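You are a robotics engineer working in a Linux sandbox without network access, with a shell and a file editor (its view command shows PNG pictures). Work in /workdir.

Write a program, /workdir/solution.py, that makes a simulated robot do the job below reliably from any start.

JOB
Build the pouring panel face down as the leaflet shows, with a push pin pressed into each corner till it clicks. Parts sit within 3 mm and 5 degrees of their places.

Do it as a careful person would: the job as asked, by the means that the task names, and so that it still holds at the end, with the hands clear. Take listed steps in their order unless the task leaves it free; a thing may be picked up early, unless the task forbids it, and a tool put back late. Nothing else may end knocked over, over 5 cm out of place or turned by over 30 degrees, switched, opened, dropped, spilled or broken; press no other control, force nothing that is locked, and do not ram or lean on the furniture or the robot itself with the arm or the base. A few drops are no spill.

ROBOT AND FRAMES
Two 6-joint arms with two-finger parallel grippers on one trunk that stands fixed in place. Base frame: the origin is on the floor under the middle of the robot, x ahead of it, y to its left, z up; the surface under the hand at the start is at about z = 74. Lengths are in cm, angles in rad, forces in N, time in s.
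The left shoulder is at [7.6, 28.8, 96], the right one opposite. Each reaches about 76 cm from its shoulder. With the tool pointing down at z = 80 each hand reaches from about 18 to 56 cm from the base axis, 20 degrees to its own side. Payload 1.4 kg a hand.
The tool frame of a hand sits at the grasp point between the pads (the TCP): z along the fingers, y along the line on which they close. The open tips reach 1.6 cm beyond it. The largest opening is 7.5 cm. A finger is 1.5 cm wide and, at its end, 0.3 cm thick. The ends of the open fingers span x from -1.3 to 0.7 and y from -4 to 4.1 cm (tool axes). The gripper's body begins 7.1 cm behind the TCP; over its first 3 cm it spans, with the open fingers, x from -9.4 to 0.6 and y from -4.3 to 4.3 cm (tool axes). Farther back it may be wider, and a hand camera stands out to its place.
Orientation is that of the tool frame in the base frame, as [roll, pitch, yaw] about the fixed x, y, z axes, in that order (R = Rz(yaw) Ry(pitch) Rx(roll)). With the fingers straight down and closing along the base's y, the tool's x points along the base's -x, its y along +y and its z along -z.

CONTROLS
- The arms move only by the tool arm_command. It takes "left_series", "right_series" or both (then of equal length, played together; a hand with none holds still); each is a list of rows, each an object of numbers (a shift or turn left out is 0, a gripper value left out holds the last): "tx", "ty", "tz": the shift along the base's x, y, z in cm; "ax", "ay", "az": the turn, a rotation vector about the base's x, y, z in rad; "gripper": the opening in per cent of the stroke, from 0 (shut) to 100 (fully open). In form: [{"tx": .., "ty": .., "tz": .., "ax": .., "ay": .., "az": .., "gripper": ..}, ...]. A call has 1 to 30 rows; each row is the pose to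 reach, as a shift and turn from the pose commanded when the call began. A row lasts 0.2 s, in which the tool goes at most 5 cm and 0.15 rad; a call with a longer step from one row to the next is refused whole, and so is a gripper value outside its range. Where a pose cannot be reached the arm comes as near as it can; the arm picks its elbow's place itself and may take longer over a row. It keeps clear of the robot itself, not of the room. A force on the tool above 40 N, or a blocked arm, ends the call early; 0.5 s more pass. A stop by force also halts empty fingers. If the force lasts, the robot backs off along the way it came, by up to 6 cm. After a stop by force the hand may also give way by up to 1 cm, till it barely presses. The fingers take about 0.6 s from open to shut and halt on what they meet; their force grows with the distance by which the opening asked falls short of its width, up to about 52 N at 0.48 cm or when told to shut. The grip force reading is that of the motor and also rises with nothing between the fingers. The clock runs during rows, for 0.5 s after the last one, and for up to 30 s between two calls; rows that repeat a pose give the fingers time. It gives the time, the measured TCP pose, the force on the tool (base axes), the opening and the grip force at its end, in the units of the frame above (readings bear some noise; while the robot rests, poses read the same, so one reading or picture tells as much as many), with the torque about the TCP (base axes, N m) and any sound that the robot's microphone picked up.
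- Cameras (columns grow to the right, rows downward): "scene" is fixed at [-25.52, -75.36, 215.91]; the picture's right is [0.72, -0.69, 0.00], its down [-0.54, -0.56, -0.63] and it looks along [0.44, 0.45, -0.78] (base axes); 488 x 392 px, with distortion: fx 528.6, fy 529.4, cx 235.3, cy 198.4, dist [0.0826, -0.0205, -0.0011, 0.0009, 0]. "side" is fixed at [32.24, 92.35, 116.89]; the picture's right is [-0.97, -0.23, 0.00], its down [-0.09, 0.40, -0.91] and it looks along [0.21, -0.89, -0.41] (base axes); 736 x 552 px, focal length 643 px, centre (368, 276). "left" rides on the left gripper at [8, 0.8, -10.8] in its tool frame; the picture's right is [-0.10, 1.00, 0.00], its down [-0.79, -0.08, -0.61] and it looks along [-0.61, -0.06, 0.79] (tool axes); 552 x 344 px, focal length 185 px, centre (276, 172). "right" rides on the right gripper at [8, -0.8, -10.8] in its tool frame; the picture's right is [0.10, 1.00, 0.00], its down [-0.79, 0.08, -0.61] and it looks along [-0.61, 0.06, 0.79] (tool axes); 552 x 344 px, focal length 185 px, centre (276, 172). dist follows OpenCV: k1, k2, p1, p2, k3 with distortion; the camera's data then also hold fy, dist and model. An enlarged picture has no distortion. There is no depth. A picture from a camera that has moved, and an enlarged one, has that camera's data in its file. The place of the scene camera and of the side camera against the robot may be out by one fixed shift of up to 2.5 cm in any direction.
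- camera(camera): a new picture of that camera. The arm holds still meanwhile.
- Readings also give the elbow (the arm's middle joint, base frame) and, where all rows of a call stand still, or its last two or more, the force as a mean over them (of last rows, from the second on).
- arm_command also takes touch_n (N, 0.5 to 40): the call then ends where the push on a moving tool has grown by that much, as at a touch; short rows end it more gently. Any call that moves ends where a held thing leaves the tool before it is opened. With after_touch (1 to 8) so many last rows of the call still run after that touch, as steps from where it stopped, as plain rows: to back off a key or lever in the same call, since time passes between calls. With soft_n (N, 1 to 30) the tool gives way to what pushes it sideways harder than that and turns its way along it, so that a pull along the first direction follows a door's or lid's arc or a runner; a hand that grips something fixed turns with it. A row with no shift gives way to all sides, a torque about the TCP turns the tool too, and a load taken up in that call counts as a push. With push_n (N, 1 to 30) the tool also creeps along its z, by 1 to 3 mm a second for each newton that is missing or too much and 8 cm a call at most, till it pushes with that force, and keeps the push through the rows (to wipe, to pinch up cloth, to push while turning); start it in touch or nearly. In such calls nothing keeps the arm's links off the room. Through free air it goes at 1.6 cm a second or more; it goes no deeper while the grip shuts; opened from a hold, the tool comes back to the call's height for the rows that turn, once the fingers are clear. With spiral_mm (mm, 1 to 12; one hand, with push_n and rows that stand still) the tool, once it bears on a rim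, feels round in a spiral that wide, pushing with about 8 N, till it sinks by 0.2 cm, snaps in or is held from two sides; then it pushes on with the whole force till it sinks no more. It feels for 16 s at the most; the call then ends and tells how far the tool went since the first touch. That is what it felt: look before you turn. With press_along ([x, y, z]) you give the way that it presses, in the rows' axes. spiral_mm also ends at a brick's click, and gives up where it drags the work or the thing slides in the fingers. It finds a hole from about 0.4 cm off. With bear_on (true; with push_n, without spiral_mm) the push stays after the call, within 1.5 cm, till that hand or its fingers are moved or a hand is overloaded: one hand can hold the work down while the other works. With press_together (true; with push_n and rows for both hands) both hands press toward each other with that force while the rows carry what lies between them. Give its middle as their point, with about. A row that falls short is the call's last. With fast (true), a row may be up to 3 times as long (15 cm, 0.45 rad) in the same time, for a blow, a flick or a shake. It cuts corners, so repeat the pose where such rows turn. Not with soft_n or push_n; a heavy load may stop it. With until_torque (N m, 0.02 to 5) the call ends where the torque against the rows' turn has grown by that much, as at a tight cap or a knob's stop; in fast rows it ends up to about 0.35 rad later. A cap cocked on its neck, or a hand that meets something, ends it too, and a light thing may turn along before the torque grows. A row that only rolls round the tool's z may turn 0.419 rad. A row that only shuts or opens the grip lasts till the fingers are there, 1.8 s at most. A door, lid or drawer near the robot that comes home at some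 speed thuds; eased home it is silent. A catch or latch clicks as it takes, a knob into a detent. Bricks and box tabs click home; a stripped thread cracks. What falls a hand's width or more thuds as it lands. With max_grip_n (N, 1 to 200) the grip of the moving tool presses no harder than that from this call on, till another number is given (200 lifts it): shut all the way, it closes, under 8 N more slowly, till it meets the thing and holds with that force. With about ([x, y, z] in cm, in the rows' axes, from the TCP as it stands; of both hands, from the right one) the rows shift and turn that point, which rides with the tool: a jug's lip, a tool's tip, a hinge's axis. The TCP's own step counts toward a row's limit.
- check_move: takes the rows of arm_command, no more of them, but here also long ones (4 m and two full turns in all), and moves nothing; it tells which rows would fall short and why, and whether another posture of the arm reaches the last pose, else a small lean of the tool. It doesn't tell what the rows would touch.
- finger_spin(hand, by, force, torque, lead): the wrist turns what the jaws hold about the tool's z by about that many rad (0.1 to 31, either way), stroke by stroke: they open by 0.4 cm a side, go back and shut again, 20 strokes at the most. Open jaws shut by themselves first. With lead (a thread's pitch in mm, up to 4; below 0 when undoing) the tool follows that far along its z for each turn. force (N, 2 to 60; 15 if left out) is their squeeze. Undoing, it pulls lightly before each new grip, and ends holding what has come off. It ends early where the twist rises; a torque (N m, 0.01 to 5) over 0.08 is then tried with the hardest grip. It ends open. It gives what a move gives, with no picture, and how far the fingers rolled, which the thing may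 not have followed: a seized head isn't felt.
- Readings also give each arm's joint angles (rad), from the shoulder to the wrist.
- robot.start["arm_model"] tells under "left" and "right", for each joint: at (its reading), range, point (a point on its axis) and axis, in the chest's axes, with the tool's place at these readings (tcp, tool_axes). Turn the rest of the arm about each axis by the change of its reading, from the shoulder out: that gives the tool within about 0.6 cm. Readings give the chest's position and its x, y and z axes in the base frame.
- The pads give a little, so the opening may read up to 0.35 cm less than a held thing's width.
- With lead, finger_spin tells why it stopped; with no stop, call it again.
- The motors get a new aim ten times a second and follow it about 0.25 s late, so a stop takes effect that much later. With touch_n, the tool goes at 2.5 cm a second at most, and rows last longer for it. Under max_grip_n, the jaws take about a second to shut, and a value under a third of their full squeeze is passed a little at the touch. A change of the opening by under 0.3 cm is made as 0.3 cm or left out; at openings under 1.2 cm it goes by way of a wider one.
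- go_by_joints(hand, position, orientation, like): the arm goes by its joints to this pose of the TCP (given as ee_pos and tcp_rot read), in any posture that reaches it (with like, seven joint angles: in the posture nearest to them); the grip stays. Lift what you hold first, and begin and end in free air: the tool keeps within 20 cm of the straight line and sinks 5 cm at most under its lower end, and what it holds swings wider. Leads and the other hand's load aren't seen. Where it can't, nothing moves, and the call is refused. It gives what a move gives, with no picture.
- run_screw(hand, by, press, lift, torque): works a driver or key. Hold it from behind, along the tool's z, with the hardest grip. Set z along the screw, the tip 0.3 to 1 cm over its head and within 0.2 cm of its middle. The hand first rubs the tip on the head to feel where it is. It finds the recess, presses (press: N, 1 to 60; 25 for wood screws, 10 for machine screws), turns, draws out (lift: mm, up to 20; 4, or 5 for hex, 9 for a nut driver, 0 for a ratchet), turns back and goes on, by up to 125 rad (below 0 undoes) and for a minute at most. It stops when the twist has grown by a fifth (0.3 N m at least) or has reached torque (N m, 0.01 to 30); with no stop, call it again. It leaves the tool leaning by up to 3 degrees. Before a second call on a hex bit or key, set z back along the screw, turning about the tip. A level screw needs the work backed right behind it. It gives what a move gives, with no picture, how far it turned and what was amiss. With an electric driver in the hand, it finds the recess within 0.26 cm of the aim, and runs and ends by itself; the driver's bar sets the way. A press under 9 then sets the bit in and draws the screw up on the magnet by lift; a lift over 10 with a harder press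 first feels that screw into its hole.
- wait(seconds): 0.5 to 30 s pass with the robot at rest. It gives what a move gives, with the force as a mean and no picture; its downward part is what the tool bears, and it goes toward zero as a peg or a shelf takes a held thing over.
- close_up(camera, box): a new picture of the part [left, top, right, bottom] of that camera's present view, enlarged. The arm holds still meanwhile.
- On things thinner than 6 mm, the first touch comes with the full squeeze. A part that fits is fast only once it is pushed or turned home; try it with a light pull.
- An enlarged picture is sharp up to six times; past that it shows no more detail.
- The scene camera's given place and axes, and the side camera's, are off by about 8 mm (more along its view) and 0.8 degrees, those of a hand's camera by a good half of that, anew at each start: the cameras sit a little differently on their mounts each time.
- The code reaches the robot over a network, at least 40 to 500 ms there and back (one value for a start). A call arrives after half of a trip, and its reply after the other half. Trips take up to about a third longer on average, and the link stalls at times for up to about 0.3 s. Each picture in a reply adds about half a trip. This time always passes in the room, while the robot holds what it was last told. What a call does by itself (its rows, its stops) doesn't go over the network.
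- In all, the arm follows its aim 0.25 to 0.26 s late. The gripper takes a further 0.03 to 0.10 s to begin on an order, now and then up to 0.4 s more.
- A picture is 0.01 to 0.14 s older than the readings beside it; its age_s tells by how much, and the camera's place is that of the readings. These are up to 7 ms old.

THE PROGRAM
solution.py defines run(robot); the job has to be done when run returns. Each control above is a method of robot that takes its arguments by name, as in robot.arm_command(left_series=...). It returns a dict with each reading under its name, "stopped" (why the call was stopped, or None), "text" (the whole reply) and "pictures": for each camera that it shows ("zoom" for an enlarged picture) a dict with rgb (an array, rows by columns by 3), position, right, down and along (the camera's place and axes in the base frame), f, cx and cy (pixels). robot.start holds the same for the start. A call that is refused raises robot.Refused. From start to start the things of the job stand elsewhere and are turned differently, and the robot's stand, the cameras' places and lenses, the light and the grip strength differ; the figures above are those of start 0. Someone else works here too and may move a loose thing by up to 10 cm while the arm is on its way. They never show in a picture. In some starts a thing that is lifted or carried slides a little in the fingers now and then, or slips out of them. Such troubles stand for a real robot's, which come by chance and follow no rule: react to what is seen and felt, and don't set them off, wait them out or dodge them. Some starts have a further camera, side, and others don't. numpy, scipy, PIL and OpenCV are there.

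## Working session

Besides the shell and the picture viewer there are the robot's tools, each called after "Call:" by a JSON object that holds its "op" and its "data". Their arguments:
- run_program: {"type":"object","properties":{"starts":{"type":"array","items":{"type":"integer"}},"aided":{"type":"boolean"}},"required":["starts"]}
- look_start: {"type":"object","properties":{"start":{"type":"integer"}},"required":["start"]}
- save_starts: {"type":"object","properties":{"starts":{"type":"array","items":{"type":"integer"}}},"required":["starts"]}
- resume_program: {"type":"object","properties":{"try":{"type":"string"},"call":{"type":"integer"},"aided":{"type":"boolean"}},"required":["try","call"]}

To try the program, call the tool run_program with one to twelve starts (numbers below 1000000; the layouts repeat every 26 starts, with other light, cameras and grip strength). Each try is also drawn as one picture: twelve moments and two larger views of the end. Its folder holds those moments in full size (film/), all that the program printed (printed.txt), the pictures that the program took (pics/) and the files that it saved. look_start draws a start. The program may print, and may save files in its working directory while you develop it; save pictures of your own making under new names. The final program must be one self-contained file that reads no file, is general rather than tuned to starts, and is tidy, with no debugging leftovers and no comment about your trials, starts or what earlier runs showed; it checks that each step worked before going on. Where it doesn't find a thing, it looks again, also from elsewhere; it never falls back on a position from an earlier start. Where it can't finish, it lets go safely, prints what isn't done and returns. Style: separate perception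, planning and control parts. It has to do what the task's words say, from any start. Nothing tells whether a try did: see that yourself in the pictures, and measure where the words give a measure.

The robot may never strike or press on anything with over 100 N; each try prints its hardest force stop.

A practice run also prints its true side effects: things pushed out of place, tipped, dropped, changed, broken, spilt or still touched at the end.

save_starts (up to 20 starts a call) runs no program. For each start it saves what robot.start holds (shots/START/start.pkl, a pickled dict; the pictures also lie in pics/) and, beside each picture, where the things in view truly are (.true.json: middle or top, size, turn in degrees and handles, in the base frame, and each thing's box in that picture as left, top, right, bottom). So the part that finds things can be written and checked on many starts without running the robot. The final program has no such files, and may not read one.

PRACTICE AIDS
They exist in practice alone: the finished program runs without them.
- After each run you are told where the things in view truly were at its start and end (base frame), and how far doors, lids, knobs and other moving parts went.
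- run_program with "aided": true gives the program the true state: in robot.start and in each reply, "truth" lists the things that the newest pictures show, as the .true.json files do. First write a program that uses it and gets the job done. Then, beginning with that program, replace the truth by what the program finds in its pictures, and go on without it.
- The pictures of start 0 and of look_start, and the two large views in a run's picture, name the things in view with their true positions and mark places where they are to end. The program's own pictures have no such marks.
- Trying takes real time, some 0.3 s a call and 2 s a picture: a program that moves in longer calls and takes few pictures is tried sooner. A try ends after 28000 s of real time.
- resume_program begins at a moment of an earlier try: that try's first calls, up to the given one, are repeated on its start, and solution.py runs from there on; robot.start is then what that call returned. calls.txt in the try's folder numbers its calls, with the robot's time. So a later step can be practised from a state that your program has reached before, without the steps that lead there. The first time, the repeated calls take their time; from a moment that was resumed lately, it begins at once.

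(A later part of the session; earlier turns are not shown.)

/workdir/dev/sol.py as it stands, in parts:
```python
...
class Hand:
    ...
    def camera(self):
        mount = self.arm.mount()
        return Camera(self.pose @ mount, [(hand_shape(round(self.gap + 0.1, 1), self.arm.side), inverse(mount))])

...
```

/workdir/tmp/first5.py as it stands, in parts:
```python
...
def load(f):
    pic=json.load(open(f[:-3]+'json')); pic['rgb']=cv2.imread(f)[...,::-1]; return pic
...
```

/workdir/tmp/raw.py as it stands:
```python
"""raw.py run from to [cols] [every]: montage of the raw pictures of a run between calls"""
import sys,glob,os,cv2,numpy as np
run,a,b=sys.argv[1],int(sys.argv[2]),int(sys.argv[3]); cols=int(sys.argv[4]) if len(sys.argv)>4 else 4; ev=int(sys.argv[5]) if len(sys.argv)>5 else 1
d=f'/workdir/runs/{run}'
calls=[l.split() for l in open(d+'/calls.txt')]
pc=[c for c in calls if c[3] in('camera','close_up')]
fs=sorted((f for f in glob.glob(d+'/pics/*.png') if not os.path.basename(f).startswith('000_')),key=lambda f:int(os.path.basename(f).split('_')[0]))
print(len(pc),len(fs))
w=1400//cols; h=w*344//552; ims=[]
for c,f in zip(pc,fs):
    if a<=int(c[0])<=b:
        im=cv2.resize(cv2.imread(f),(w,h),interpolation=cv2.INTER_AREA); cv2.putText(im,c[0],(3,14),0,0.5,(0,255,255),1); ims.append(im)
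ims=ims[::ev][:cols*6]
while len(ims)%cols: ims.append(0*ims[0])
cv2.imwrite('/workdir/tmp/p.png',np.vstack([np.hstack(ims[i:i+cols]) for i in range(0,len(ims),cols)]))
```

Call:
{"op": "run_program", "data": {"starts": [296,297,298,299,300,301,302,304,305,306,307,311]}}

```text
start 296: the program ran to its end; ended at 1622 s after 1051 calls; force stops 0; side effects: none; picture: runs/077_start296/film.png
truly, at the start (base frame, cm): long bar middle [47.8, 32.3, 75.0], turned 2.0 degrees; short bar middle [44.4, -5.8, 75.0], turned 8.0 degrees; long bar middle [46.7, 37.1, 75.0], turned 2.0 degrees; short bar middle [71.3, -18.9, 75.0], turned 122.0 degrees; corner block middle [41.4, 44.5, 74.9], turned 34.0 degrees; corner block middle [53.4, 44.0, 74.9], turned 33.0 degrees; corner block middle [35.2, -23.1, 74.9], turned 142.0 degrees; corner block middle [56.3, -37.2, 74.9], turned -102.0 degrees; blue push pin middle [58.5, -10.2, 75.4], turned 119.0 degrees; blue push pin middle [63.9, 14.4, 75.2], turned 152.0 degrees; blue push pin middle [51.3, -12.5, 75.2], turned -45.0 degrees; blue push pin middle [61.9, 5.0, 75.2], turned 55.0 degrees; birch panel middle [47.0, 12.0, 75.9], turned -90.0 degrees
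truly, at the end (base frame, cm): long bar middle [52.9, 12.5, 75.9], turned -91.0 degrees; short bar middle [43.7, 1.1, 75.9], turned 179.0 degrees; long bar middle [34.9, 12.8, 75.9], turned -91.0 degrees; short bar middle [44.0, 24.2, 75.9], turned 179.0 degrees; corner block middle [51.4, 22.5, 76.4], turned -2.0 degrees; corner block middle [51.1, 2.6, 76.4], turned -90.0 degrees; corner block middle [36.4, 2.8, 76.4], turned 179.0 degrees; corner block middle [36.6, 22.6, 76.4], turned 89.0 degrees; blue push pin middle [35.1, 24.3, 78.4], turned -147.0 degrees; blue push pin middle [53.0, 24.0, 78.4], turned -146.0 degrees; blue push pin middle [52.6, 1.0, 78.4], turned 175.0 degrees; blue push pin middle [34.7, 1.2, 78.4], turned 135.0 degrees

start 297: the program ran to its end; ended at 1304 s after 923 calls; force stops 0; side effects: none; picture: runs/077_start297/film.png
truly, at the start (base frame, cm): long bar middle [43.5, 31.9, 75.0], turned -2.0 degrees; short bar middle [34.1, -9.2, 75.0], turned 170.0 degrees; long bar middle [32.8, 39.1, 75.0], turned -11.0 degrees; short bar middle [26.1, -24.4, 75.0], turned -128.0 degrees; corner block middle [30.1, 51.0, 74.9], turned -61.0 degrees; corner block middle [46.8, 48.0, 74.9], turned 64.0 degrees; corner block middle [65.2, -19.9, 74.9], turned -164.0 degrees; corner block middle [43.5, -21.9, 74.9], turned 77.0 degrees; blue push pin middle [54.2, 12.1, 75.2], turned 175.0 degrees; blue push pin middle [45.8, -35.8, 75.2], turned -154.0 degrees; blue push pin middle [59.4, -10.0, 75.2], turned -79.0 degrees; blue push pin middle [55.4, -27.5, 75.2], turned -121.0 degrees; birch panel middle [37.0, 12.0, 75.9], turned -90.0 degrees
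truly, at the end (base frame, cm): long bar middle [46.3, 11.9, 75.9], turned -89.0 degrees; short bar middle [37.1, 23.3, 75.9], turned -179.0 degrees; long bar middle [28.4, 11.7, 75.9], turned -89.0 degrees; short bar middle [37.5, 0.2, 75.9], turned -179.0 degrees; corner block middle [44.8, 1.9, 76.4], turned -89.0 degrees; corner block middle [44.5, 21.8, 76.4], turned 1.0 degrees; corner block middle [29.7, 21.6, 76.4], turned 91.0 degrees; corner block middle [30.1, 1.7, 76.4], turned -179.0 degrees; blue push pin middle [28.5, 0.1, 78.4], turned 60.0 degrees; blue push pin middle [46.0, 23.4, 78.4], turned -125.0 degrees; blue push pin middle [28.1, 23.1, 78.4], turned -113.0 degrees; blue push pin middle [46.4, 0.4, 78.4], turned -158.0 degrees

start 298: the program ran to its end; ended at 1911 s after 1146 calls; force stops 0; side effects: none; picture: runs/077_start298/film.png
truly, at the start (base frame, cm): long bar middle [59.2, 52.2, 75.0], turned 3.0 degrees; short bar middle [42.0, -2.3, 75.0], turned 19.0 degrees; long bar middle [45.6, 43.5, 75.0], turned -4.0 degrees; short bar middle [56.1, -33.9, 75.0], turned -150.0 degrees; corner block middle [47.1, 36.3, 74.9], turned 170.0 degrees; corner block middle [45.6, 66.3, 74.9], turned -144.0 degrees; corner block middle [50.8, -11.6, 74.9], turned 170.0 degrees; corner block middle [49.0, -21.7, 74.9], turned 134.0 degrees; blue push pin middle [68.0, 2.3, 75.2], turned -166.0 degrees; blue push pin middle [65.6, -8.0, 75.2], turned 1.0 degrees; blue push pin middle [31.9, -18.0, 75.2], turned -165.0 degrees; blue push pin middle [77.6, -16.7, 75.2], turned -40.0 degrees; birch panel middle [47.0, 17.0, 75.9], turned -90.0 degrees
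truly, at the end (base frame, cm): long bar middle [38.2, 16.8, 75.9], turned -90.0 degrees; short bar middle [47.1, 28.4, 75.9], turned 1.0 degrees; long bar middle [56.2, 16.9, 75.9], turned -89.0 degrees; short bar middle [47.3, 5.3, 75.9], turned -179.0 degrees; corner block middle [54.5, 26.9, 76.4], turned 1.0 degrees; corner block middle [39.7, 26.7, 76.4], turned 91.0 degrees; corner block middle [39.9, 6.8, 76.4], turned -179.0 degrees; corner block middle [54.6, 7.0, 76.4], turned -89.0 degrees; blue push pin middle [56.0, 28.4, 78.4], turned -114.0 degrees; blue push pin middle [38.4, 5.3, 78.4], turned -124.0 degrees; blue push pin middle [38.1, 28.3, 78.4], turned -131.0 degrees; blue push pin middle [56.3, 5.4, 78.4], turned -143.0 degrees

start 299: the program ran to its end; ended at 1785 s after 1223 calls; force stops 0; side effects: none; picture: runs/077_start299/film.png
truly, at the start (base frame, cm): long bar middle [49.0, 36.5, 75.0], turned 177.0 degrees; short bar middle [46.5, -3.3, 75.0], turned 5.0 degrees; long bar middle [64.7, 55.9, 75.0], turned -78.0 degrees; short bar middle [40.3, -10.3, 75.0], turned 0.0 degrees; corner block middle [54.1, 48.2, 74.9], turned -32.0 degrees; corner block middle [42.1, 49.6, 74.9], turned -84.0 degrees; corner block middle [36.6, -23.8, 74.9], turned -98.0 degrees; corner block middle [66.8, 12.3, 74.9], turned -99.0 degrees; blue push pin middle [46.0, -27.9, 75.2], turned -75.0 degrees; blue push pin middle [64.5, 23.8, 75.2], turned -107.0 degrees; blue push pin middle [74.3, -7.0, 75.2], turned 44.0 degrees; blue push pin middle [61.9, -28.2, 75.2], turned -58.0 degrees; birch panel middle [47.0, 17.0, 75.9], turned -90.0 degrees
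truly, at the end (base frame, cm): long bar middle [55.5, 16.7, 75.9], turned 89.0 degrees; short bar middle [46.3, 5.3, 75.9], turned -1.0 degrees; long bar middle [37.5, 16.9, 75.9], turned -91.0 degrees; short bar middle [46.6, 28.4, 75.9], turned -1.0 degrees; corner block middle [53.7, 6.8, 76.4], turned -91.0 degrees; corner block middle [54.0, 26.6, 76.4], turned -1.0 degrees; corner block middle [39.0, 7.0, 76.4], turned 180.0 degrees; corner block middle [39.3, 26.8, 76.4], turned 90.0 degrees; blue push pin middle [55.6, 28.2, 78.4], turned -158.0 degrees; blue push pin middle [55.3, 5.2, 78.4], turned -172.0 degrees; blue push pin middle [37.7, 28.4, 78.4], turned 134.0 degrees; blue push pin middle [37.4, 5.4, 78.4], turned -115.0 degrees
Setback: the push pin does not go on its dowel.

start 300: the program crashed; ended at 1461 s after 1084 calls; force stops 0; side effects: none; picture: runs/077_start300/film.png
truly, at the start (base frame, cm): long bar middle [50.1, 27.7, 75.0], turned -1.0 degrees; short bar middle [44.7, -13.5, 75.0], turned -2.0 degrees; long bar middle [50.7, 34.5, 75.0], turned 7.0 degrees; short bar middle [42.6, -18.8, 75.0], turned -5.0 degrees; corner block middle [33.8, 44.5, 74.9], turned -125.0 degrees; corner block middle [48.2, 48.3, 74.9], turned -136.0 degrees; corner block middle [41.3, -29.2, 74.9], turned -93.0 degrees; corner block middle [77.2, -13.9, 74.9], turned 55.0 degrees; blue push pin middle [73.2, -26.2, 75.2], turned -5.0 degrees; blue push pin middle [54.3, -41.6, 75.2], turned -110.0 degrees; blue push pin middle [52.1, -25.9, 75.2], turned -36.0 degrees; blue push pin middle [65.2, -10.5, 75.2], turned -131.0 degrees; birch panel middle [47.0, 7.0, 75.9], turned -90.0 degrees
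truly, at the end (base frame, cm): long bar middle [32.1, 0.1, 75.9], turned -78.0 degrees; short bar middle [38.6, 13.2, 75.9], turned -168.0 degrees; long bar middle [49.8, 3.7, 75.9], turned -78.0 degrees; short bar middle [43.3, -9.3, 75.9], turned 12.0 degrees; corner block middle [35.9, -9.2, 76.4], turned -168.0 degrees; corner block middle [31.7, 10.1, 76.4], turned 102.0 degrees; corner block middle [50.2, -6.3, 76.4], turned -78.0 degrees; corner block middle [46.2, 13.2, 76.4], turned 12.0 degrees; blue push pin middle [41.4, -16.8, 75.2], turned 67.0 degrees; blue push pin middle [54.3, -41.6, 75.2], turned -110.0 degrees; blue push pin middle [52.1, -25.9, 75.2], turned -36.0 degrees; blue push pin middle [42.5, 11.1, 76.5], turned -107.0 degrees; birch panel middle [41.0, 2.0, 75.9], turned -78.0 degrees
 pin is not where it was.
Traceback (most recent call last):
  File "solution.py", line 2819, in run
    job.build()
    ~~~~~~~~~^^
  File "solution.py", line 2801, in build
    failures = 0 if self.succeeds(self.step) else failures + 1
                    ~~~~~~~~~~~~~^^^^^^^^^^^
  File "solution.py", line 2788, in succeeds
    action()
    ~~~~~~^^
  File "solution.py", line 2781, in step
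    if not (self.press_pin() or self.place_panel() or self.fetch() or self.gather()):
                                                                      ~~~~~~~~~~~^^
  File "solution.py", line 2746, in gather
    move = self.move_aside(parts)
  File "solution.py", line 2733, in move_aside
    return cheapest_of(self.planner.next_move([part], free_seats(self.scene, part.shape), direct=False)
  File "solution.py", line 1583, in cheapest_of
    return next(iter(by_cost(options)), None)
                     ~~~~~~~^^^^^^^^^
  File "solution.py", line 1579, in by_cost
    return sorted(filter(None, options), key=lambda option: option.cost)
  File "solution.py", line 2733, in <genexpr>
    return cheapest_of(self.planner.next_move([part], free_seats(self.scene, part.shape), direct=False)
                       ~~~~~~~~~~~~~~~~~~~~~~^^^^^^^^^^^^^^^^^^^^^^^^^^^^^^^^^^^^^^^^^^^^^^^^^^^^^^^^^^
  File "solution.py", line 1706, in next_move
    move = cheapest_of(self.plan(part, seats, relays) for part in parts)
  File "solution.py", line 1583, in cheapest_of
    return next(iter(by_cost(options)), None)
                     ~~~~~~~^^^^^^^^^
  File "solution.py", line 1579, in by_cost
    return sorted(filter(None, options), key=lambda option: option.cost)
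  File "solution.py", line 1706, in <genexpr>
    move = cheapest_of(self.plan(part, seats, relays) for part in parts)
                       ~~~~~~~~~^^^^^^^^^^^^^^^^^^^^^
  File "solution.py", line 1643, in plan
    seats = np.vstack(seats)
ValueError: need at least one array to concatenate

start 301: the program ran to its end; ended at 1303 s after 860 calls; force stops 0; side effects: none; picture: runs/077_start301/film.png
truly, at the start (base frame, cm): long bar middle [49.2, 29.9, 75.0], turned -24.0 degrees; short bar middle [27.2, -12.6, 75.0], turned 99.0 degrees; long bar middle [36.6, 40.8, 75.0], turned 2.0 degrees; short bar middle [62.8, -32.7, 75.0], turned 70.0 degrees; corner block middle [38.0, 56.2, 74.9], turned -105.0 degrees; corner block middle [60.2, 15.5, 74.9], turned 26.0 degrees; corner block middle [28.0, -28.7, 74.9], turned -21.0 degrees; corner block middle [38.2, -15.5, 74.9], turned -117.0 degrees; blue push pin middle [61.3, 0.0, 75.2], turned 164.0 degrees; blue push pin middle [40.6, -26.1, 75.2], turned 148.0 degrees; blue push pin middle [50.0, -26.1, 75.2], turned -120.0 degrees; blue push pin middle [58.0, -11.0, 75.2], turned -50.0 degrees; birch panel middle [42.0, 7.0, 75.9], turned -90.0 degrees
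truly, at the end (base frame, cm): long bar middle [33.0, 7.1, 75.9], turned -90.0 degrees; short bar middle [42.0, 18.6, 75.9], turned -180.0 degrees; long bar middle [51.0, 7.0, 75.9], turned -90.0 degrees; short bar middle [41.9, -4.5, 75.9], turned 0.0 degrees; corner block middle [49.3, 17.0, 76.4], turned 0.0 degrees; corner block middle [34.5, 17.0, 76.4], turned 90.0 degrees; corner block middle [34.6, -2.9, 76.4], turned 180.0 degrees; corner block middle [49.3, -2.9, 76.4], turned -90.0 degrees; blue push pin middle [50.9, -4.4, 78.4], turned -159.0 degrees; blue push pin middle [50.9, 18.6, 78.4], turned -173.0 degrees; blue push pin middle [33.0, -4.5, 78.4], turned -94.0 degrees; blue push pin middle [33.0, 18.6, 78.4], turned -123.0 degrees

start 302: the program ran to its end; ended at 1201 s after 897 calls; force stops 0; side effects: none; picture: runs/077_start302/film.png
truly, at the start (base frame, cm): long bar middle [42.1, 26.5, 75.0], turned -179.0 degrees; short bar middle [37.2, -13.1, 75.0], turned -11.0 degrees; long bar middle [62.8, 16.6, 75.0], turned -92.0 degrees; short bar middle [39.5, -25.3, 75.0], turned 2.0 degrees; corner block middle [44.2, 34.8, 74.9], turned -97.0 degrees; corner block middle [34.2, 47.8, 74.9], turned 55.0 degrees; corner block middle [51.8, -39.1, 74.9], turned 6.0 degrees; corner block middle [40.1, -33.0, 74.9], turned 46.0 degrees; blue push pin middle [52.6, -26.4, 75.2], turned 75.0 degrees; blue push pin middle [66.2, -30.5, 75.2], turned -134.0 degrees; blue push pin middle [56.3, -46.2, 75.2], turned -54.0 degrees; blue push pin middle [54.7, -9.9, 75.2], turned -97.0 degrees; birch panel middle [42.0, 7.0, 75.9], turned -90.0 degrees
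truly, at the end (base frame, cm): long bar middle [50.9, 7.1, 75.9], turned 90.0 degrees; short bar middle [41.8, 18.6, 75.9], turned 0.0 degrees; long bar middle [32.9, 7.0, 75.9], turned -90.0 degrees; short bar middle [42.0, -4.5, 75.9], turned 0.0 degrees; corner block middle [49.3, -2.8, 76.4], turned -90.0 degrees; corner block middle [49.2, 17.0, 76.4], turned 0.0 degrees; corner block middle [34.5, 16.9, 76.4], turned 89.0 degrees; corner block middle [34.6, -2.9, 76.4], turned 179.0 degrees; blue push pin middle [33.0, -4.5, 78.4], turned 25.0 degrees; blue push pin middle [50.9, -4.4, 78.4], turned -180.0 degrees; blue push pin middle [50.8, 18.6, 78.4], turned -164.0 degrees; blue push pin middle [32.9, 18.5, 78.4], turned -106.0 degrees

start 304: the program ran to its end; ended at 1370 s after 936 calls; force stops 0; side effects: none; picture: runs/077_start304/film.png
truly, at the start (base frame, cm): long bar middle [60.7, 18.8, 75.0], turned -97.0 degrees; short bar middle [41.0, -8.9, 75.0], turned -1.0 degrees; long bar middle [53.3, 46.4, 75.0], turned -130.0 degrees; short bar middle [40.0, -32.7, 75.0], turned 177.0 degrees; corner block middle [38.2, 39.8, 74.9], turned 27.0 degrees; corner block middle [38.9, 60.1, 74.9], turned 83.0 degrees; corner block middle [36.6, -22.9, 74.9], turned -78.0 degrees; corner block middle [47.4, -16.9, 74.9], turned 77.0 degrees; blue push pin middle [25.5, -10.1, 75.2], turned -159.0 degrees; blue push pin middle [61.0, 1.9, 75.2], turned -134.0 degrees; blue push pin middle [55.7, -32.6, 75.2], turned -118.0 degrees; blue push pin middle [34.2, -15.6, 75.2], turned -110.0 degrees; birch panel middle [42.0, 12.0, 75.9], turned -90.0 degrees
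truly, at the end (base frame, cm): long bar middle [33.1, 12.0, 75.9], turned -90.0 degrees; short bar middle [42.1, 0.5, 75.9], turned 0.0 degrees; long bar middle [51.1, 12.1, 75.9], turned 90.0 degrees; short bar middle [42.1, 23.6, 75.9], turned 0.0 degrees; corner block middle [34.7, 22.0, 76.4], turned 90.0 degrees; corner block middle [49.4, 22.0, 76.4], turned 1.0 degrees; corner block middle [49.5, 2.2, 76.4], turned -89.0 degrees; corner block middle [34.8, 2.1, 76.4], turned -180.0 degrees; blue push pin middle [33.2, 0.5, 78.4], turned -112.0 degrees; blue push pin middle [51.1, 0.6, 78.4], turned -146.0 degrees; blue push pin middle [33.1, 23.5, 78.4], turned -126.0 degrees; blue push pin middle [51.0, 23.6, 78.4], turned -134.0 degrees
Setback: a short bar is not to be seen on its seat.

start 305: the program ran to its end; ended at 2173 s after 1449 calls; force stops 0; side effects: none; picture: runs/077_start305/film.png
truly, at the start (base frame, cm): long bar middle [59.3, 36.0, 75.0], turned 10.0 degrees; short bar middle [50.3, -5.2, 75.0], turned -7.0 degrees; long bar middle [56.0, 45.0, 75.0], turned -4.0 degrees; short bar middle [37.0, -21.6, 75.0], turned 93.0 degrees; corner block middle [65.8, 55.4, 74.9], turned 35.0 degrees; corner block middle [43.5, 65.1, 74.9], turned 112.0 degrees; corner block middle [44.2, -14.4, 74.9], turned 171.0 degrees; corner block middle [73.0, 2.7, 74.9], turned 168.0 degrees; blue push pin middle [75.6, -10.5, 75.2], turned -73.0 degrees; blue push pin middle [47.2, -22.4, 75.2], turned -80.0 degrees; blue push pin middle [51.6, -30.3, 75.2], turned -70.0 degrees; blue push pin middle [56.9, -16.3, 75.2], turned -21.0 degrees; birch panel middle [52.0, 17.0, 75.9], turned -90.0 degrees
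truly, at the end (base frame, cm): long bar middle [39.1, 16.9, 75.9], turned -90.0 degrees; short bar middle [48.1, 5.4, 75.9], turned 0.0 degrees; long bar middle [57.1, 16.9, 75.9], turned -90.0 degrees; short bar middle [48.0, 28.4, 75.9], turned 0.0 degrees; corner block middle [55.4, 7.0, 76.4], turned -90.0 degrees; corner block middle [40.6, 26.8, 76.4], turned 90.0 degrees; corner block middle [40.7, 6.9, 76.4], turned -180.0 degrees; corner block middle [55.4, 26.8, 76.4], turned 0.0 degrees; blue push pin middle [57.1, 5.4, 78.5], turned -81.0 degrees; blue push pin middle [57.0, 28.4, 78.4], turned -164.0 degrees; blue push pin middle [39.2, 5.4, 78.4], turned -33.0 degrees; blue push pin middle [39.0, 28.4, 78.4], turned -115.0 degrees
Setback: a corner block is not to be seen on its seat.
Setback: a corner block does not sit right.

start 306: the program ran to its end; ended at 1797 s after 1226 calls; force stops 0; side effects: none; picture: runs/077_start306/film.png
truly, at the start (base frame, cm): long bar middle [47.6, 28.4, 75.0], turned -9.0 degrees; short bar middle [47.3, -13.9, 75.0], turned 1.0 degrees; long bar middle [58.4, 36.6, 75.0], turned 175.0 degrees; short bar middle [50.6, -19.4, 75.0], turned 5.0 degrees; corner block middle [53.9, 51.7, 74.9], turned 38.0 degrees; corner block middle [44.6, 47.5, 74.9], turned 25.0 degrees; corner block middle [39.0, -26.5, 74.9], turned 88.0 degrees; corner block middle [76.8, -25.3, 74.9], turned 89.0 degrees; blue push pin middle [55.9, -28.1, 75.2], turned -103.0 degrees; blue push pin middle [66.6, 13.4, 75.2], turned 1.0 degrees; blue push pin middle [59.0, -41.7, 75.2], turned -51.0 degrees; blue push pin middle [42.0, -37.5, 75.2], turned -137.0 degrees; birch panel middle [52.0, 7.0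, 75.9], turned -90.0 degrees
truly, at the end (base frame, cm): long bar middle [39.3, 6.5, 75.9], turned -89.0 degrees; short bar middle [48.5, -4.9, 75.9], turned 1.0 degrees; long bar middle [57.2, 6.8, 75.9], turned 91.0 degrees; short bar middle [48.0, 18.2, 75.9], turned -179.0 degrees; corner block middle [55.8, -3.1, 76.4], turned -87.0 degrees; corner block middle [55.4, 16.8, 76.4], turned 1.0 degrees; corner block middle [41.1, -3.4, 76.4], turned -178.0 degrees; corner block middle [40.7, 16.5, 76.4], turned 91.0 degrees; blue push pin middle [39.6, -5.0, 78.4], turned -172.0 degrees; blue push pin middle [57.5, -4.7, 78.4], turned 135.0 degrees; blue push pin middle [39.1, 17.9, 78.4], turned -50.0 degrees; blue push pin middle [57.0, 18.3, 78.4], turned -89.0 degrees
Setback: a push pin does not sit right.

start 307: the program ran to its end; ended at 1284 s after 986 calls; force stops 0; side effects: none; picture: runs/077_start307/film.png
truly, at the start (base frame, cm): long bar middle [42.2, 28.3, 75.0], turned -2.0 degrees; short bar middle [30.8, -7.5, 75.0], turned 89.0 degrees; long bar middle [53.2, 45.1, 75.0], turned 91.0 degrees; short bar middle [46.7, -16.1, 75.0], turned 154.0 degrees; corner block middle [37.5, 36.2, 74.9], turned 55.0 degrees; corner block middle [61.9, 34.3, 74.9], turned 64.0 degrees; corner block middle [34.0, -28.6, 74.9], turned -93.0 degrees; corner block middle [55.4, -37.7, 74.9], turned 28.0 degrees; blue push pin middle [67.6, -20.4, 75.2], turned -22.0 degrees; blue push pin middle [68.3, -28.5, 75.2], turned 169.0 degrees; blue push pin middle [43.2, -33.4, 75.2], turned -85.0 degrees; blue push pin middle [45.9, -26.0, 75.2], turned -158.0 degrees; birch panel middle [47.0, 7.0, 75.9], turned -90.0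 degrees
truly, at the end (base frame, cm): long bar middle [36.0, 6.9, 75.9], turned -90.0 degrees; short bar middle [45.0, 18.5, 75.9], turned -180.0 degrees; long bar middle [54.0, 7.1, 75.9], turned -90.0 degrees; short bar middle [45.1, -4.6, 75.9], turned -180.0 degrees; corner block middle [52.3, 16.9, 76.4], turned 0.0 degrees; corner block middle [37.5, 16.9, 76.4], turned 90.0 degrees; corner block middle [52.4, -2.9, 76.4], turned -90.0 degrees; corner block middle [37.6, -3.0, 76.4], turned -180.0 degrees; blue push pin middle [53.9, 18.5, 78.4], turned -149.0 degrees; blue push pin middle [54.0, -4.5, 78.4], turned -166.0 degrees; blue push pin middle [36.0, 18.4, 78.4], turned -159.0 degrees; blue push pin middle [36.1, -4.5, 78.4], turned -113.0 degrees

start 311: the program ran to its end; ended at 1668 s after 1047 calls; force stops 0; side effects: none; picture: runs/077_start311/film.png
truly, at the start (base frame, cm): long bar middle [30.4, 28.3, 75.0], turned 98.0 degrees; short bar middle [30.8, -3.5, 75.0], turned 75.0 degrees; long bar middle [47.8, 39.0, 75.0], turned 163.0 degrees; short bar middle [36.4, -30.7, 75.0], turned -83.0 degrees; corner block middle [69.4, 44.6, 74.9], turned 39.0 degrees; corner block middle [64.5, 27.6, 74.9], turned -113.0 degrees; corner block middle [44.7, -10.2, 74.9], turned -151.0 degrees; corner block middle [51.8, -20.1, 74.9], turned -110.0 degrees; blue push pin middle [64.8, 13.1, 75.2], turned -173.0 degrees; blue push pin middle [64.5, -27.3, 75.2], turned 168.0 degrees; blue push pin middle [56.7, -39.4, 75.2], turned -62.0 degrees; blue push pin middle [66.7, 3.6, 75.2], turned 124.0 degrees; birch panel middle [47.0, 12.0, 75.9], turned -90.0 degrees
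truly, at the end (base frame, cm): long bar middle [36.4, 11.9, 75.9], turned 90.0 degrees; short bar middle [45.4, 23.4, 75.9], turned 180.0 degrees; long bar middle [54.4, 11.8, 75.9], turned 90.0 degrees; short bar middle [45.4, 0.3, 75.9], turned 0.0 degrees; corner block middle [38.1, 21.8, 76.4], turned 90.0 degrees; corner block middle [52.8, 21.8, 76.4], turned 0.0 degrees; corner block middle [52.8, 2.0, 76.4], turned -92.0 degrees; corner block middle [38.0, 2.0, 76.4], turned -180.0 degrees; blue push pin middle [36.5, 23.4, 78.4], turned -139.0 degrees; blue push pin middle [54.3, 0.4, 78.4], turned 177.0 degrees; blue push pin middle [36.4, 0.4, 78.4], turned -44.0 degrees; blue push pin middle [54.4, 23.4, 78.4], turned -155.0 degrees
```

```bash
cd /workdir; cat runs/077_start300/printed.txt | grep -v "^ \|Trace"; awk '{print $4}' runs/077_start300/calls.txt | sort | uniq -c; grep -n go_by runs/077_start300/calls.txt; ls runs/077_start300/film
```

```text
Setback: the left arm was stopped: stopped in row 7 (left hand): the held thing left the tool; the commanded pose is now the measured one.
Setback: the fingers have not got the corner block.
Setback: a corner block is not where it was.
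Setback: the push pin does not go on its dowel.
Setback: a push pin is not where it was.
ValueError: need at least one array to concatenate
    848 arm_command
     15 camera
    220 close_up
      1 go_by_joints
277:277 474.2 s go_by_joints
00_0s.png
01_46s.png
02_87s.png
03_137s.png
04_240s.png
05_333s.png
06_516s.png
07_713s.png
08_928s.png
09_1088s.png
10_1275s.png
11_1461s.png
```

View /workdir/runs/077_start300/film.png

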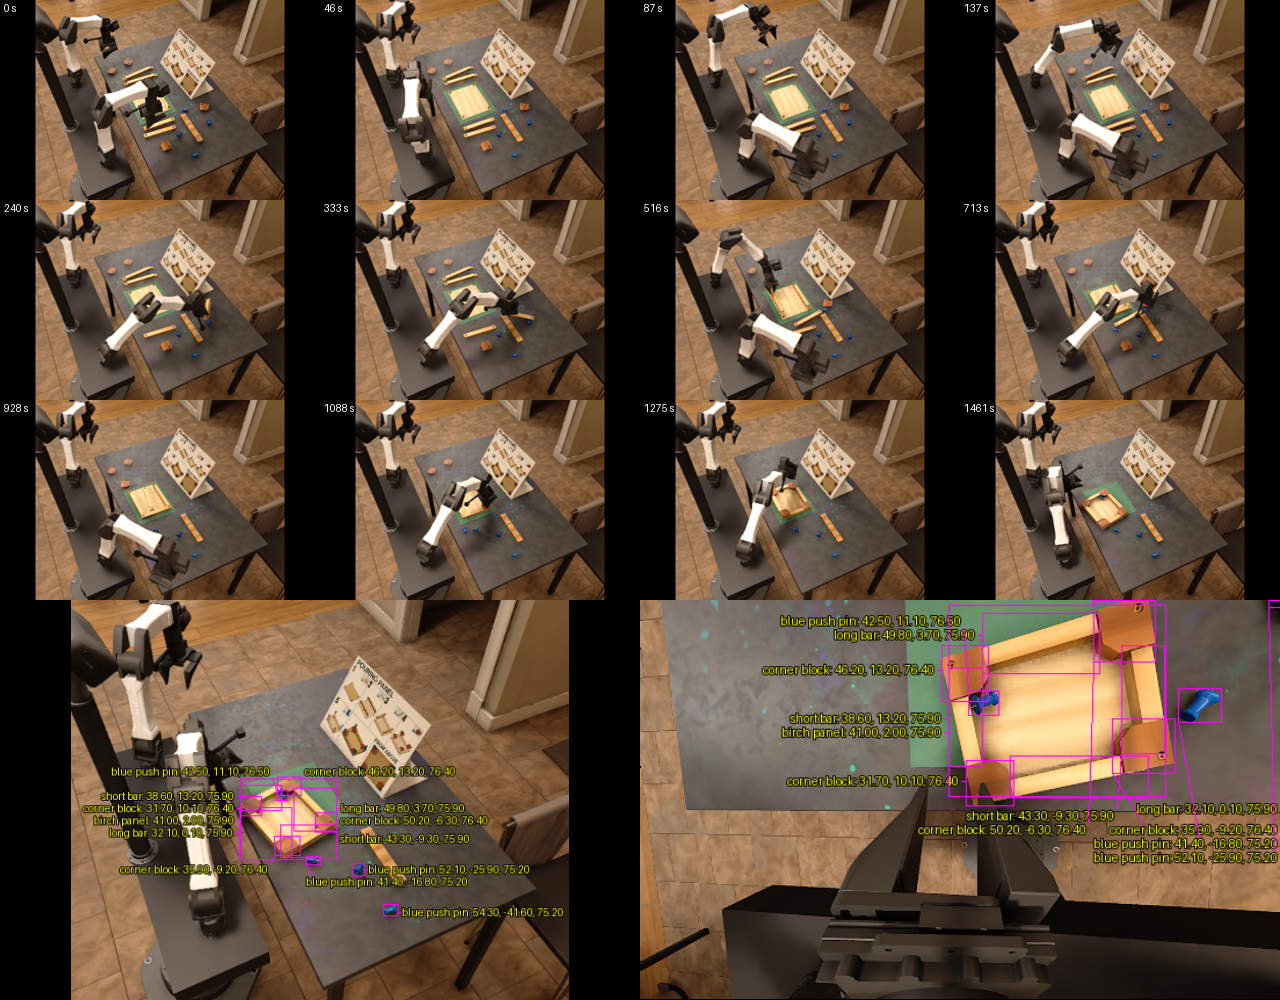

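```bash
cd /workdir && awk '$1>=905 {printf "%s:%.1f%s ", $1,$2-p,substr($4,1,2)} {p=$2} END{print ""}' runs/077_start300/calls.txt | fold -w 220; python3 tmp/raw.py 077_start300 905 1084 7 1
```

```text
905:1.0ar 906:0.1cl 907:2.4ar 908:1.5ar 909:2.2ar 910:0.1cl 911:0.2cl 912:6.4ar 913:4.3ar 914:0.0cl 915:2.3ar 916:0.0cl 917:1.3ar 918:1.0ar 919:1.0ar 920:1.0ar 921:1.0ar 922:1.0ar 923:1.0ar 924:1.0ar 925:1.0ar 926:1.6ar 
927:2.2ar 928:0.1cl 929:6.6ar 930:1.2ar 931:0.1cl 932:0.2cl 933:2.4ar 934:1.0ar 935:1.0ar 936:1.0ar 937:0.1cl 938:1.4ar 939:1.0ar 940:1.0ar 941:1.0ar 942:1.0ar 943:0.8ar 944:0.8ar 945:0.8ar 946:0.8ar 947:0.8ar 948:1.2ar 
949:1.2ar 950:1.0ar 951:1.0ar 952:1.0ar 953:0.1cl 954:1.5ar 955:1.1ar 956:1.0ar 957:1.0ar 958:1.0ar 959:0.8ar 960:0.8ar 961:0.9ar 962:0.8ar 963:0.7ar 964:1.0ar 965:1.0ar 966:0.1cl 967:2.5ar 968:2.0ar 969:2.6ar 970:1.2ar 
971:1.4ar 972:1.0ar 973:1.0ar 974:1.0ar 975:0.0cl 976:1.6ar 977:0.9ar 978:1.0ar 979:1.0ar 980:1.0ar 981:1.0ar 982:1.0ar 983:1.0ar 984:1.0ar 985:1.0ar 986:1.0ar 987:1.0ar 988:1.0ar 989:1.0ar 990:0.7ar 991:0.9ar 992:0.8ar 
993:0.8ar 994:0.8ar 995:0.7ar 996:2.0ar 997:1.2ar 998:1.0ar 999:1.2ar 1000:1.0ar 1001:0.1cl 1002:1.5ar 1003:0.9ar 1004:1.0ar 1005:1.0ar 1006:1.0ar 1007:1.0ar 1008:1.0ar 1009:1.0ar 1010:1.0ar 1011:1.0ar 1012:1.0ar 1013:1.
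0ar 1014:1.0ar 1015:1.0ar 1016:1.0ar 1017:0.8ar 1018:0.8ar 1019:0.8ar 1020:0.8ar 1021:0.8ar 1022:2.0ar 1023:1.2ar 1024:1.0ar 1025:1.0ar 1026:1.0ar 1027:0.1cl 1028:1.4ar 1029:1.0ar 1030:1.0ar 1031:1.0ar 1032:1.0ar 1033:1.
0ar 1034:1.0ar 1035:1.0ar 1036:1.0ar 1037:1.0ar 1038:1.0ar 1039:1.0ar 1040:1.0ar 1041:1.0ar 1042:1.0ar 1043:0.8ar 1044:0.7ar 1045:0.8ar 1046:0.8ar 1047:0.8ar 1048:2.0ar 1049:2.0ar 1050:6.7ar 1051:0.1cl 1052:2.2ar 1053:1.
0ar 1054:1.4ar 1055:1.6ar 1056:2.2ar 1057:0.1cl 1058:2.8ar 1059:1.2ar 1060:0.1ca 1061:1.7cl 1062:2.4cl 1063:1.6cl 1064:1.6cl 1065:1.6cl 1066:2.5cl 1067:1.2cl 1068:0.6cl 1069:4.2ar 1070:0.1ca 1071:2.0cl 1072:1.7cl 1073:2.
1cl 1074:2.6cl 1075:2.1cl 1076:0.8cl 1077:6.5ar 1078:0.1ca 1079:1.9cl 1080:1.9cl 1081:2.1cl 1082:2.1cl 1083:2.2cl 1084:1.9cl 
235 235
```

View /workdir/tmp/p.png

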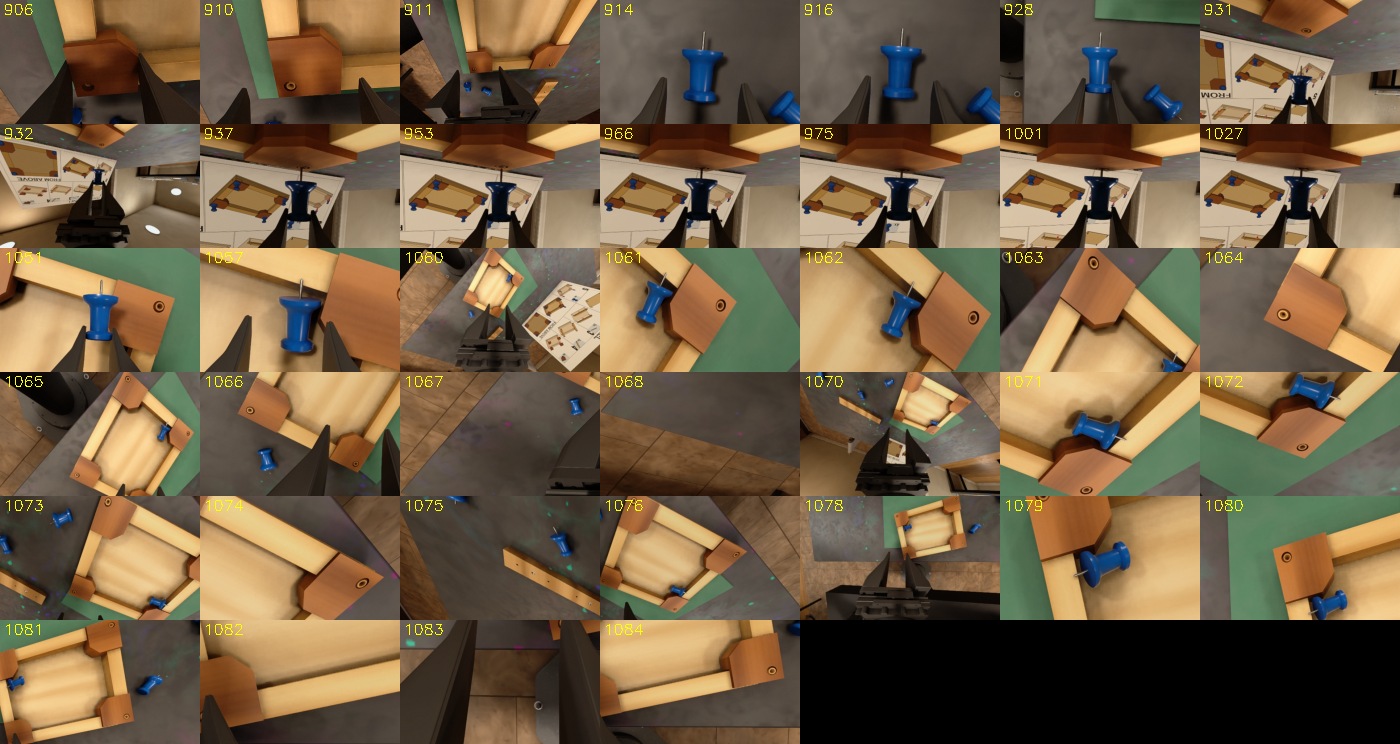

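```bash
cd /workdir && cat > dev/exp_look.py <<'E'
import numpy as np
def show(r):
    print({k:np.round(v,2).tolist() for k,v in r.items() if k.startswith('right_') and k[6:] in('ee_pos','tcp_rot','force','finger_gap','joint angles','elbow')})
    for t in (r.get('truth') or []):
        if isinstance(t,dict) and ('panel' in t.get('name','') or 'pin' in t.get('name','')): print('  ',t['name'],t.get('centre'),t.get('yaw'),t.get('tilt'))
def run(robot):
    show(robot.start)
    for c in ('scene','right','side'):
        try: r=robot.camera(camera=c); print(c); show(r)
        except robot.Refused as e: print(e)
E
python3 dev/build.py exp_look; python3 - <<'E'
import json,glob,os
d='/workdir/runs/077_start300'
calls=[l.split() for l in open(d+'/calls.txt')]
pc=[c for c in calls if c[3] in('camera','close_up')]
fs=sorted((f for f in glob.glob(d+'/pics/*.json') if not os.path.basename(f).startswith('000_')),key=lambda f:int(os.path.basename(f).split('_')[0]))
for c,f in zip(pc,fs):
    if 925<int(c[0])<1061: j=json.load(open(f)); print(c[0],j['position'],j['along'],j['down'])
E
cat src/f_plan.py | sed -n 1,130p
```

```text
928 [34.88, -15.69, 93.88] [-0.0012, -0.0406, -0.9991] [0.0521, -0.9978, 0.0404]
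931 [44.91, 9.72, 84.23] [0.8229, 0.5606, 0.0926] [-0.1017, -0.015, 0.9947]
932 [44.91, 9.72, 84.23] [0.8229, 0.5606, 0.0926] [-0.1017, -0.015, 0.9947]
937 [44.61, 10.07, 80.61] [0.8237, 0.56, 0.0887] [-0.1031, -0.006, 0.9947]
953 [44.74, 10.06, 80.75] [0.8234, 0.5603, 0.0902] [-0.1053, -0.0053, 0.9945]
966 [45.01, 10.04, 79.97] [0.8241, 0.5571, 0.103] [-0.1126, -0.0171, 0.9935]
975 [44.34, 9.88, 80.27] [0.8189, 0.569, 0.0741] [-0.0929, 0.0041, 0.9957]
1001 [43.87, 9.08, 79.43] [0.8083, 0.5735, 0.1329] [-0.1445, -0.0256, 0.9892]
1027 [43.1, 8.81, 79.59] [0.8024, 0.5842, 0.1217] [-0.1373, -0.0178, 0.9904]
1051 [43.35, 8.67, 95.36] [0.0476, -0.0189, -0.9986] [0.4856, -0.8732, 0.0397]
1057 [43.91, 7.51, 95.3] [-0.0249, 0.0508, -0.9984] [0.491, -0.8693, -0.0565]
1060 [36.6, -3.15, 111.76] [0.3564, -0.056, -0.9326] [0.6287, -0.724, 0.2838]


# ================================================================= planning

# By how much an arm may go back, to its left and up as it leaves a place and before it comes to the next.
DETOURS = ((), (0, 0, 4), (0, 0, 8), (6, 0, 8), (-6, 0, 10), (2, 6, 4), (2, -6, 4), (12, 0, 12), (0, 0, 18),
           (16, 0, 18), (24, 0, 14))


def strain(arm, q):
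    """How awkward each set of joint angles is; infinite where the arm can't take it."""
    low, high = np.maximum(arm.low, (-1.9, -0.6, 0.46, -9, -9, -9)), np.minimum(arm.high, (1.9, 9, 2.7, 9, 9, 9))
    room = np.minimum(q - low, high - q)
    outstretched = soft(q[..., 2], 0.66, 0.52)
    return np.where(room.min(-1) > 0.06, (soft(room, 0.35, 0) ** 2).sum(-1) + outstretched, np.inf)


def outline(hand, gap=None):
    """Points all over the hand and its load, in the tool frame."""
    points = hand_shape(round(hand.gap if gap is None else gap, 1), hand.arm.side).skin
    return points if hand.load is None else np.vstack([points, carry(hand.load.local, hand.load.shape.skin)])


def route(scene, hand, goal, gap=None):
    """Joint angles to pass through on a clear way to the goal, or None."""
    arm, points = hand.arm, outline(hand, gap)

    def room(tool):
        return scene.clearance(carry(tool, points), hand.load)

    def drawn_back(q, back, aside, up):
        pose = arm.frames(q)[-1]
        out = unit((pose[:3, 3] - arm.root) * (1, 1, 0))
        return arm.bounded(arm.solve(shifted(pose, up * UP + aside * np.cross(UP, out) - back * out)))

    def clear(path):
        tools = arm.tool(np.vstack([np.linspace(a, b, 60) for a, b in zip(path, path[1:])]))
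        steps = step_between(tools[:-1], tools[1:])
        gone = np.r_[0, np.cumsum(norm(steps[:, :3]) + 15 * norm(steps[:, 3:]))]
        margins = np.minimum(1.3, np.minimum(first + 0.3 * gone, last + 0.3 * (gone[-1] - gone)) - 0.6)
        samples = np.random.default_rng(0).permutation(np.unique(gone // 1.5, return_index=True)[1])
        return all(room(tools[k]) > margins[k] for k in samples)

    first, last = room(arm.tool(hand.q)), room(arm.tool(goal))
    for detour in DETOURS:
        path = [hand.q, drawn_back(hand.q, *detour), drawn_back(goal, *detour), goal] if detour else [hand.q, goal]
        if clear(path):
            return path[1:]
    return None


class Lookouts:
    """Poses all over one arm's range from which its camera can look at the table."""

    def __init__(self, hand):
        self.hand = hand
        draw = functools.partial(np.random.default_rng(0).uniform, size=4000)
        heading, out = hand.arm.side * draw(-0.8, 1.3), draw(20, 56)
        at = np.c_[hand.arm.root[:2] + out[:, None] * np.c_[np.cos(heading), np.sin(heading)], draw(82, 110)]
        tools = tool_pose(at, heading + draw(-2, 2), draw(-38, 55) * DEG) @ make_pose(rot_x(draw(-0.25, 0.25)))
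        q = hand.arm.solve(tools)
        lowest = carry(tools, np.vstack(hand_shape(FULL_GAP, hand.arm.side).corners))[..., 2].min(1)
        self.q = q[(strain(hand.arm, q) < 0.6) & (lowest > TABLE_Z + 5.5)]

    def sight(self, points):
        """How well each point is seen from each lookout, from 0 to 1."""
        lens = View(self.hand.lens, self.hand.camera())
        free = lens.cover(self.hand.in_view(lens.camera), 6) == 0
        free[:8] = free[-8:] = free[:, :8] = free[:, -8:] = False
        cameras = self.hand.arm.tool(self.q) @ self.hand.arm.mount()
        local = carry(inverse(cameras), points)
        pixels = local[..., :2] / np.maximum(local[..., 2:], 1e-3) * lens.focal + lens.centre
        column, row = np.moveaxis(np.clip(pixels, 0, lens.size - 1).astype(int), -1, 0)
        far = norm(local)
        steep = (cameras[:, None, 2, 3] - points[:, 2]) / far
        return free[row, column] * soft(steep, 0.42, 0.72) * soft(far, 75, 42)

    def close_sight(self, body):
        """How well a body is seen as a whole from each lookout away from the present one; the nearer the better."""
        arm = self.hand.arm
        far = norm((arm.tool(self.q) @ arm.mount())[:, :3, 3] - body.middle)
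        return self.sight(body.corners()).min(1) * self.elsewhere(0.25) / np.maximum(far, 20)

    def elsewhere(self, by):
        """Which lookouts differ from where the arm stands by more than that in some joint."""
        return np.abs(self.q - self.hand.q).max(1) > by

    def best(self, scene, merit):
        """The best lookout that the arm has a clear way to: its index and that way."""
        points = outline(self.hand)
        for k in np.argsort(-merit)[:np.sum(merit > 0)]:
            if scene.clearance(carry(self.hand.arm.tool(self.q[k]), points), self.hand.load) > 1.5:
                path = route(scene, self.hand, self.q[k])
                if path is not None:
                    return k, path
        raise Trouble('there is no place to look from')


HOVER = 5.5
RELAY_COST = 2.5
EASY = 3.5      # the most that taking a part should cost
FAR = 57.0      # from an arm; a part beyond this is near the end of its reach
RUN_UP = 1.4    # from a rake to the part, as a stroke begins
HANDY_X = 42.0
PRESS_POINT = np.array([-0.1, 0, 0.42])
SETTING_FORCES = (2.5, 5.0, 0.0)
PRESS_FORCE = 26.0


# A tool pose in a part's frame, the part's width there, and the opening to come with. A final grasp will do for
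# mounting the part, an exact one allows no leeway, and one with a tilt is for setting the part down at that tilt.
Grasp = collections.namedtuple('Grasp', 'pose width opening cost final exact tilt', defaults=(True, False, None))


def pads_on(point, yaw, lean, depth):
    """The tool pose whose pads hold a point, with the lowest corner of their tips that far below it."""
    rot = tool_pose((0, 0, 0), yaw, lean)[:3, :3]
    tip, inward = rot @ (0.14, 0, FINGER_TIP), rot @ (-0.2, 0, -0.98)
    lowest = min((rot @ (x, 0, FINGER_TIP))[2] for x in (0.73, -0.45))
    return make_pose(rot, point - tip - inward * (lowest + depth - tip[2]) / inward[2])


def bar_grasps(shape):
    """To mount a bar it is held near one end, so that the camera sees that end's hole and its dowel."""
    hole = shape.bounds[1][0] - BAR_HALF_WIDTH
    places = {2.8: 0.1, 4.5: 0.1, 6: 0.0, 7.5: 0.6, hole: 0.1}     # from the hole, with their costs
    return [Grasp(flat_pose(0, 0, 0, flip) @ pads_on((along - hole, 0, 1.0), 0, lean * DEG, 0.7),
                  2 * BAR_HALF_WIDTH, 4.2, cost + (lean - 8) ** 2 / 2500, final=4 < along < 8)
            for flip in (0, np.pi) for along, cost in places.items() for lean in range(-25, 46, 10)]
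```

Call:
{"op": "resume_program", "data": {"try": "077_start300", "call": 1049, "aided": true}}

```text
start 300: the program ran to its end; ended at 1395 s after 3 calls; force stops 0; side effects: pp pin3 is still touched; picture: runs/078_start300/film.png
truly, at the start (base frame, cm): long bar middle [50.1, 27.7, 75.0], turned -1.0 degrees; short bar middle [44.7, -13.5, 75.0], turned -2.0 degrees; long bar middle [50.7, 34.5, 75.0], turned 7.0 degrees; short bar middle [42.6, -18.8, 75.0], turned -5.0 degrees; corner block middle [33.8, 44.5, 74.9], turned -125.0 degrees; corner block middle [48.2, 48.3, 74.9], turned -136.0 degrees; corner block middle [41.3, -29.2, 74.9], turned -93.0 degrees; corner block middle [77.2, -13.9, 74.9], turned 55.0 degrees; blue push pin middle [73.2, -26.2, 75.2], turned -5.0 degrees; blue push pin middle [54.3, -41.6, 75.2], turned -110.0 degrees; blue push pin middle [52.1, -25.9, 75.2], turned -36.0 degrees; blue push pin middle [65.2, -10.5, 75.2], turned -131.0 degrees; birch panel middle [47.0, 7.0, 75.9], turned -90.0 degrees
truly, at the end (base frame, cm): long bar middle [34.8, 3.2, 76.3], turned -87.0 degrees; short bar middle [43.3, 15.2, 76.6], turned -177.0 degrees; long bar middle [52.8, 4.2, 76.3], turned -87.0 degrees; short bar middle [44.5, -7.8, 75.9], turned 3.0 degrees; corner block middle [37.1, -6.6, 76.5], turned -177.0 degrees; corner block middle [35.9, 13.2, 77.1], turned 93.0 degrees; corner block middle [51.7, -5.8, 76.5], turned -87.0 degrees; corner block middle [50.6, 14.0, 77.2], turned 3.0 degrees; blue push pin middle [41.4, -16.8, 75.2], turned 67.0 degrees; blue push pin middle [54.3, -41.6, 75.2], turned -110.0 degrees; blue push pin middle [52.1, -25.9, 75.2], turned -36.0 degrees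; blue push pin middle [52.3, 15.8, 79.7], turned -148.0 degrees; birch panel middle [43.8, 3.7, 76.3], turned -87.0 degrees; panel leaflet middle [81.5, 18.1, 87.3], turned -86.0 degrees
{'right_ee_pos': [52.45, 15.33, 81.8], 'right_tcp_rot': [-3.13, 0.95, -2.56], 'right_force': [-0.7, 0.0, -4.8], 'right_finger_gap': 1.86, 'right_joint angles': [0.81, 1.05, 0.0, 1.15, 0.0, 1.76, 0.13], 'right_elbow': [23.11, -11.91, 109.11]}
   blue push pin [41.4, -16.8, 75.2] 67.0 95
   blue push pin [54.3, -41.6, 75.2] -110.0 95
   blue push pin [52.1, -25.9, 75.2] -36.0 95
   blue push pin [52.3, 15.8, 79.7] -148.0 7
   birch panel [43.8, 3.7, 76.3] -87.0 2
   panel leaflet [81.5, 18.1, 87.3] -86.0 0
scene
{}
   blue push pin [41.4, -16.8, 75.2] 67.0 95
   blue push pin [54.3, -41.6, 75.2] -110.0 95
   blue push pin [52.1, -25.9, 75.2] -36.0 95
   blue push pin [52.3, 15.8, 79.7] -148.0 7
   birch panel [43.8, 3.7, 76.3] -87.0 2
   panel leaflet [81.5, 18.1, 87.3] -86.0 0
right
{}
   blue push pin [41.4, -16.8, 75.2] 67.0 95
   blue push pin [54.3, -41.6, 75.2] -110.0 95
   blue push pin [52.1, -25.9, 75.2] -36.0 95
   blue push pin [52.3, 15.8, 79.7] -148.0 7
   birch panel [43.8, 3.7, 76.3] -87.0 2
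   panel leaflet [81.5, 18.1, 87.3] -86.0 0
side
{}
   blue push pin [41.4, -16.8, 75.2] 67.0 95
   blue push pin [54.3, -41.6, 75.2] -110.0 95
   blue push pin [52.1, -25.9, 75.2] -36.0 95
   blue push pin [52.3, 15.8, 79.7] -148.0 7
   birch panel [43.8, 3.7, 76.3] -87.0 2
   panel leaflet [81.5, 18.1, 87.3] -86.0 0
```

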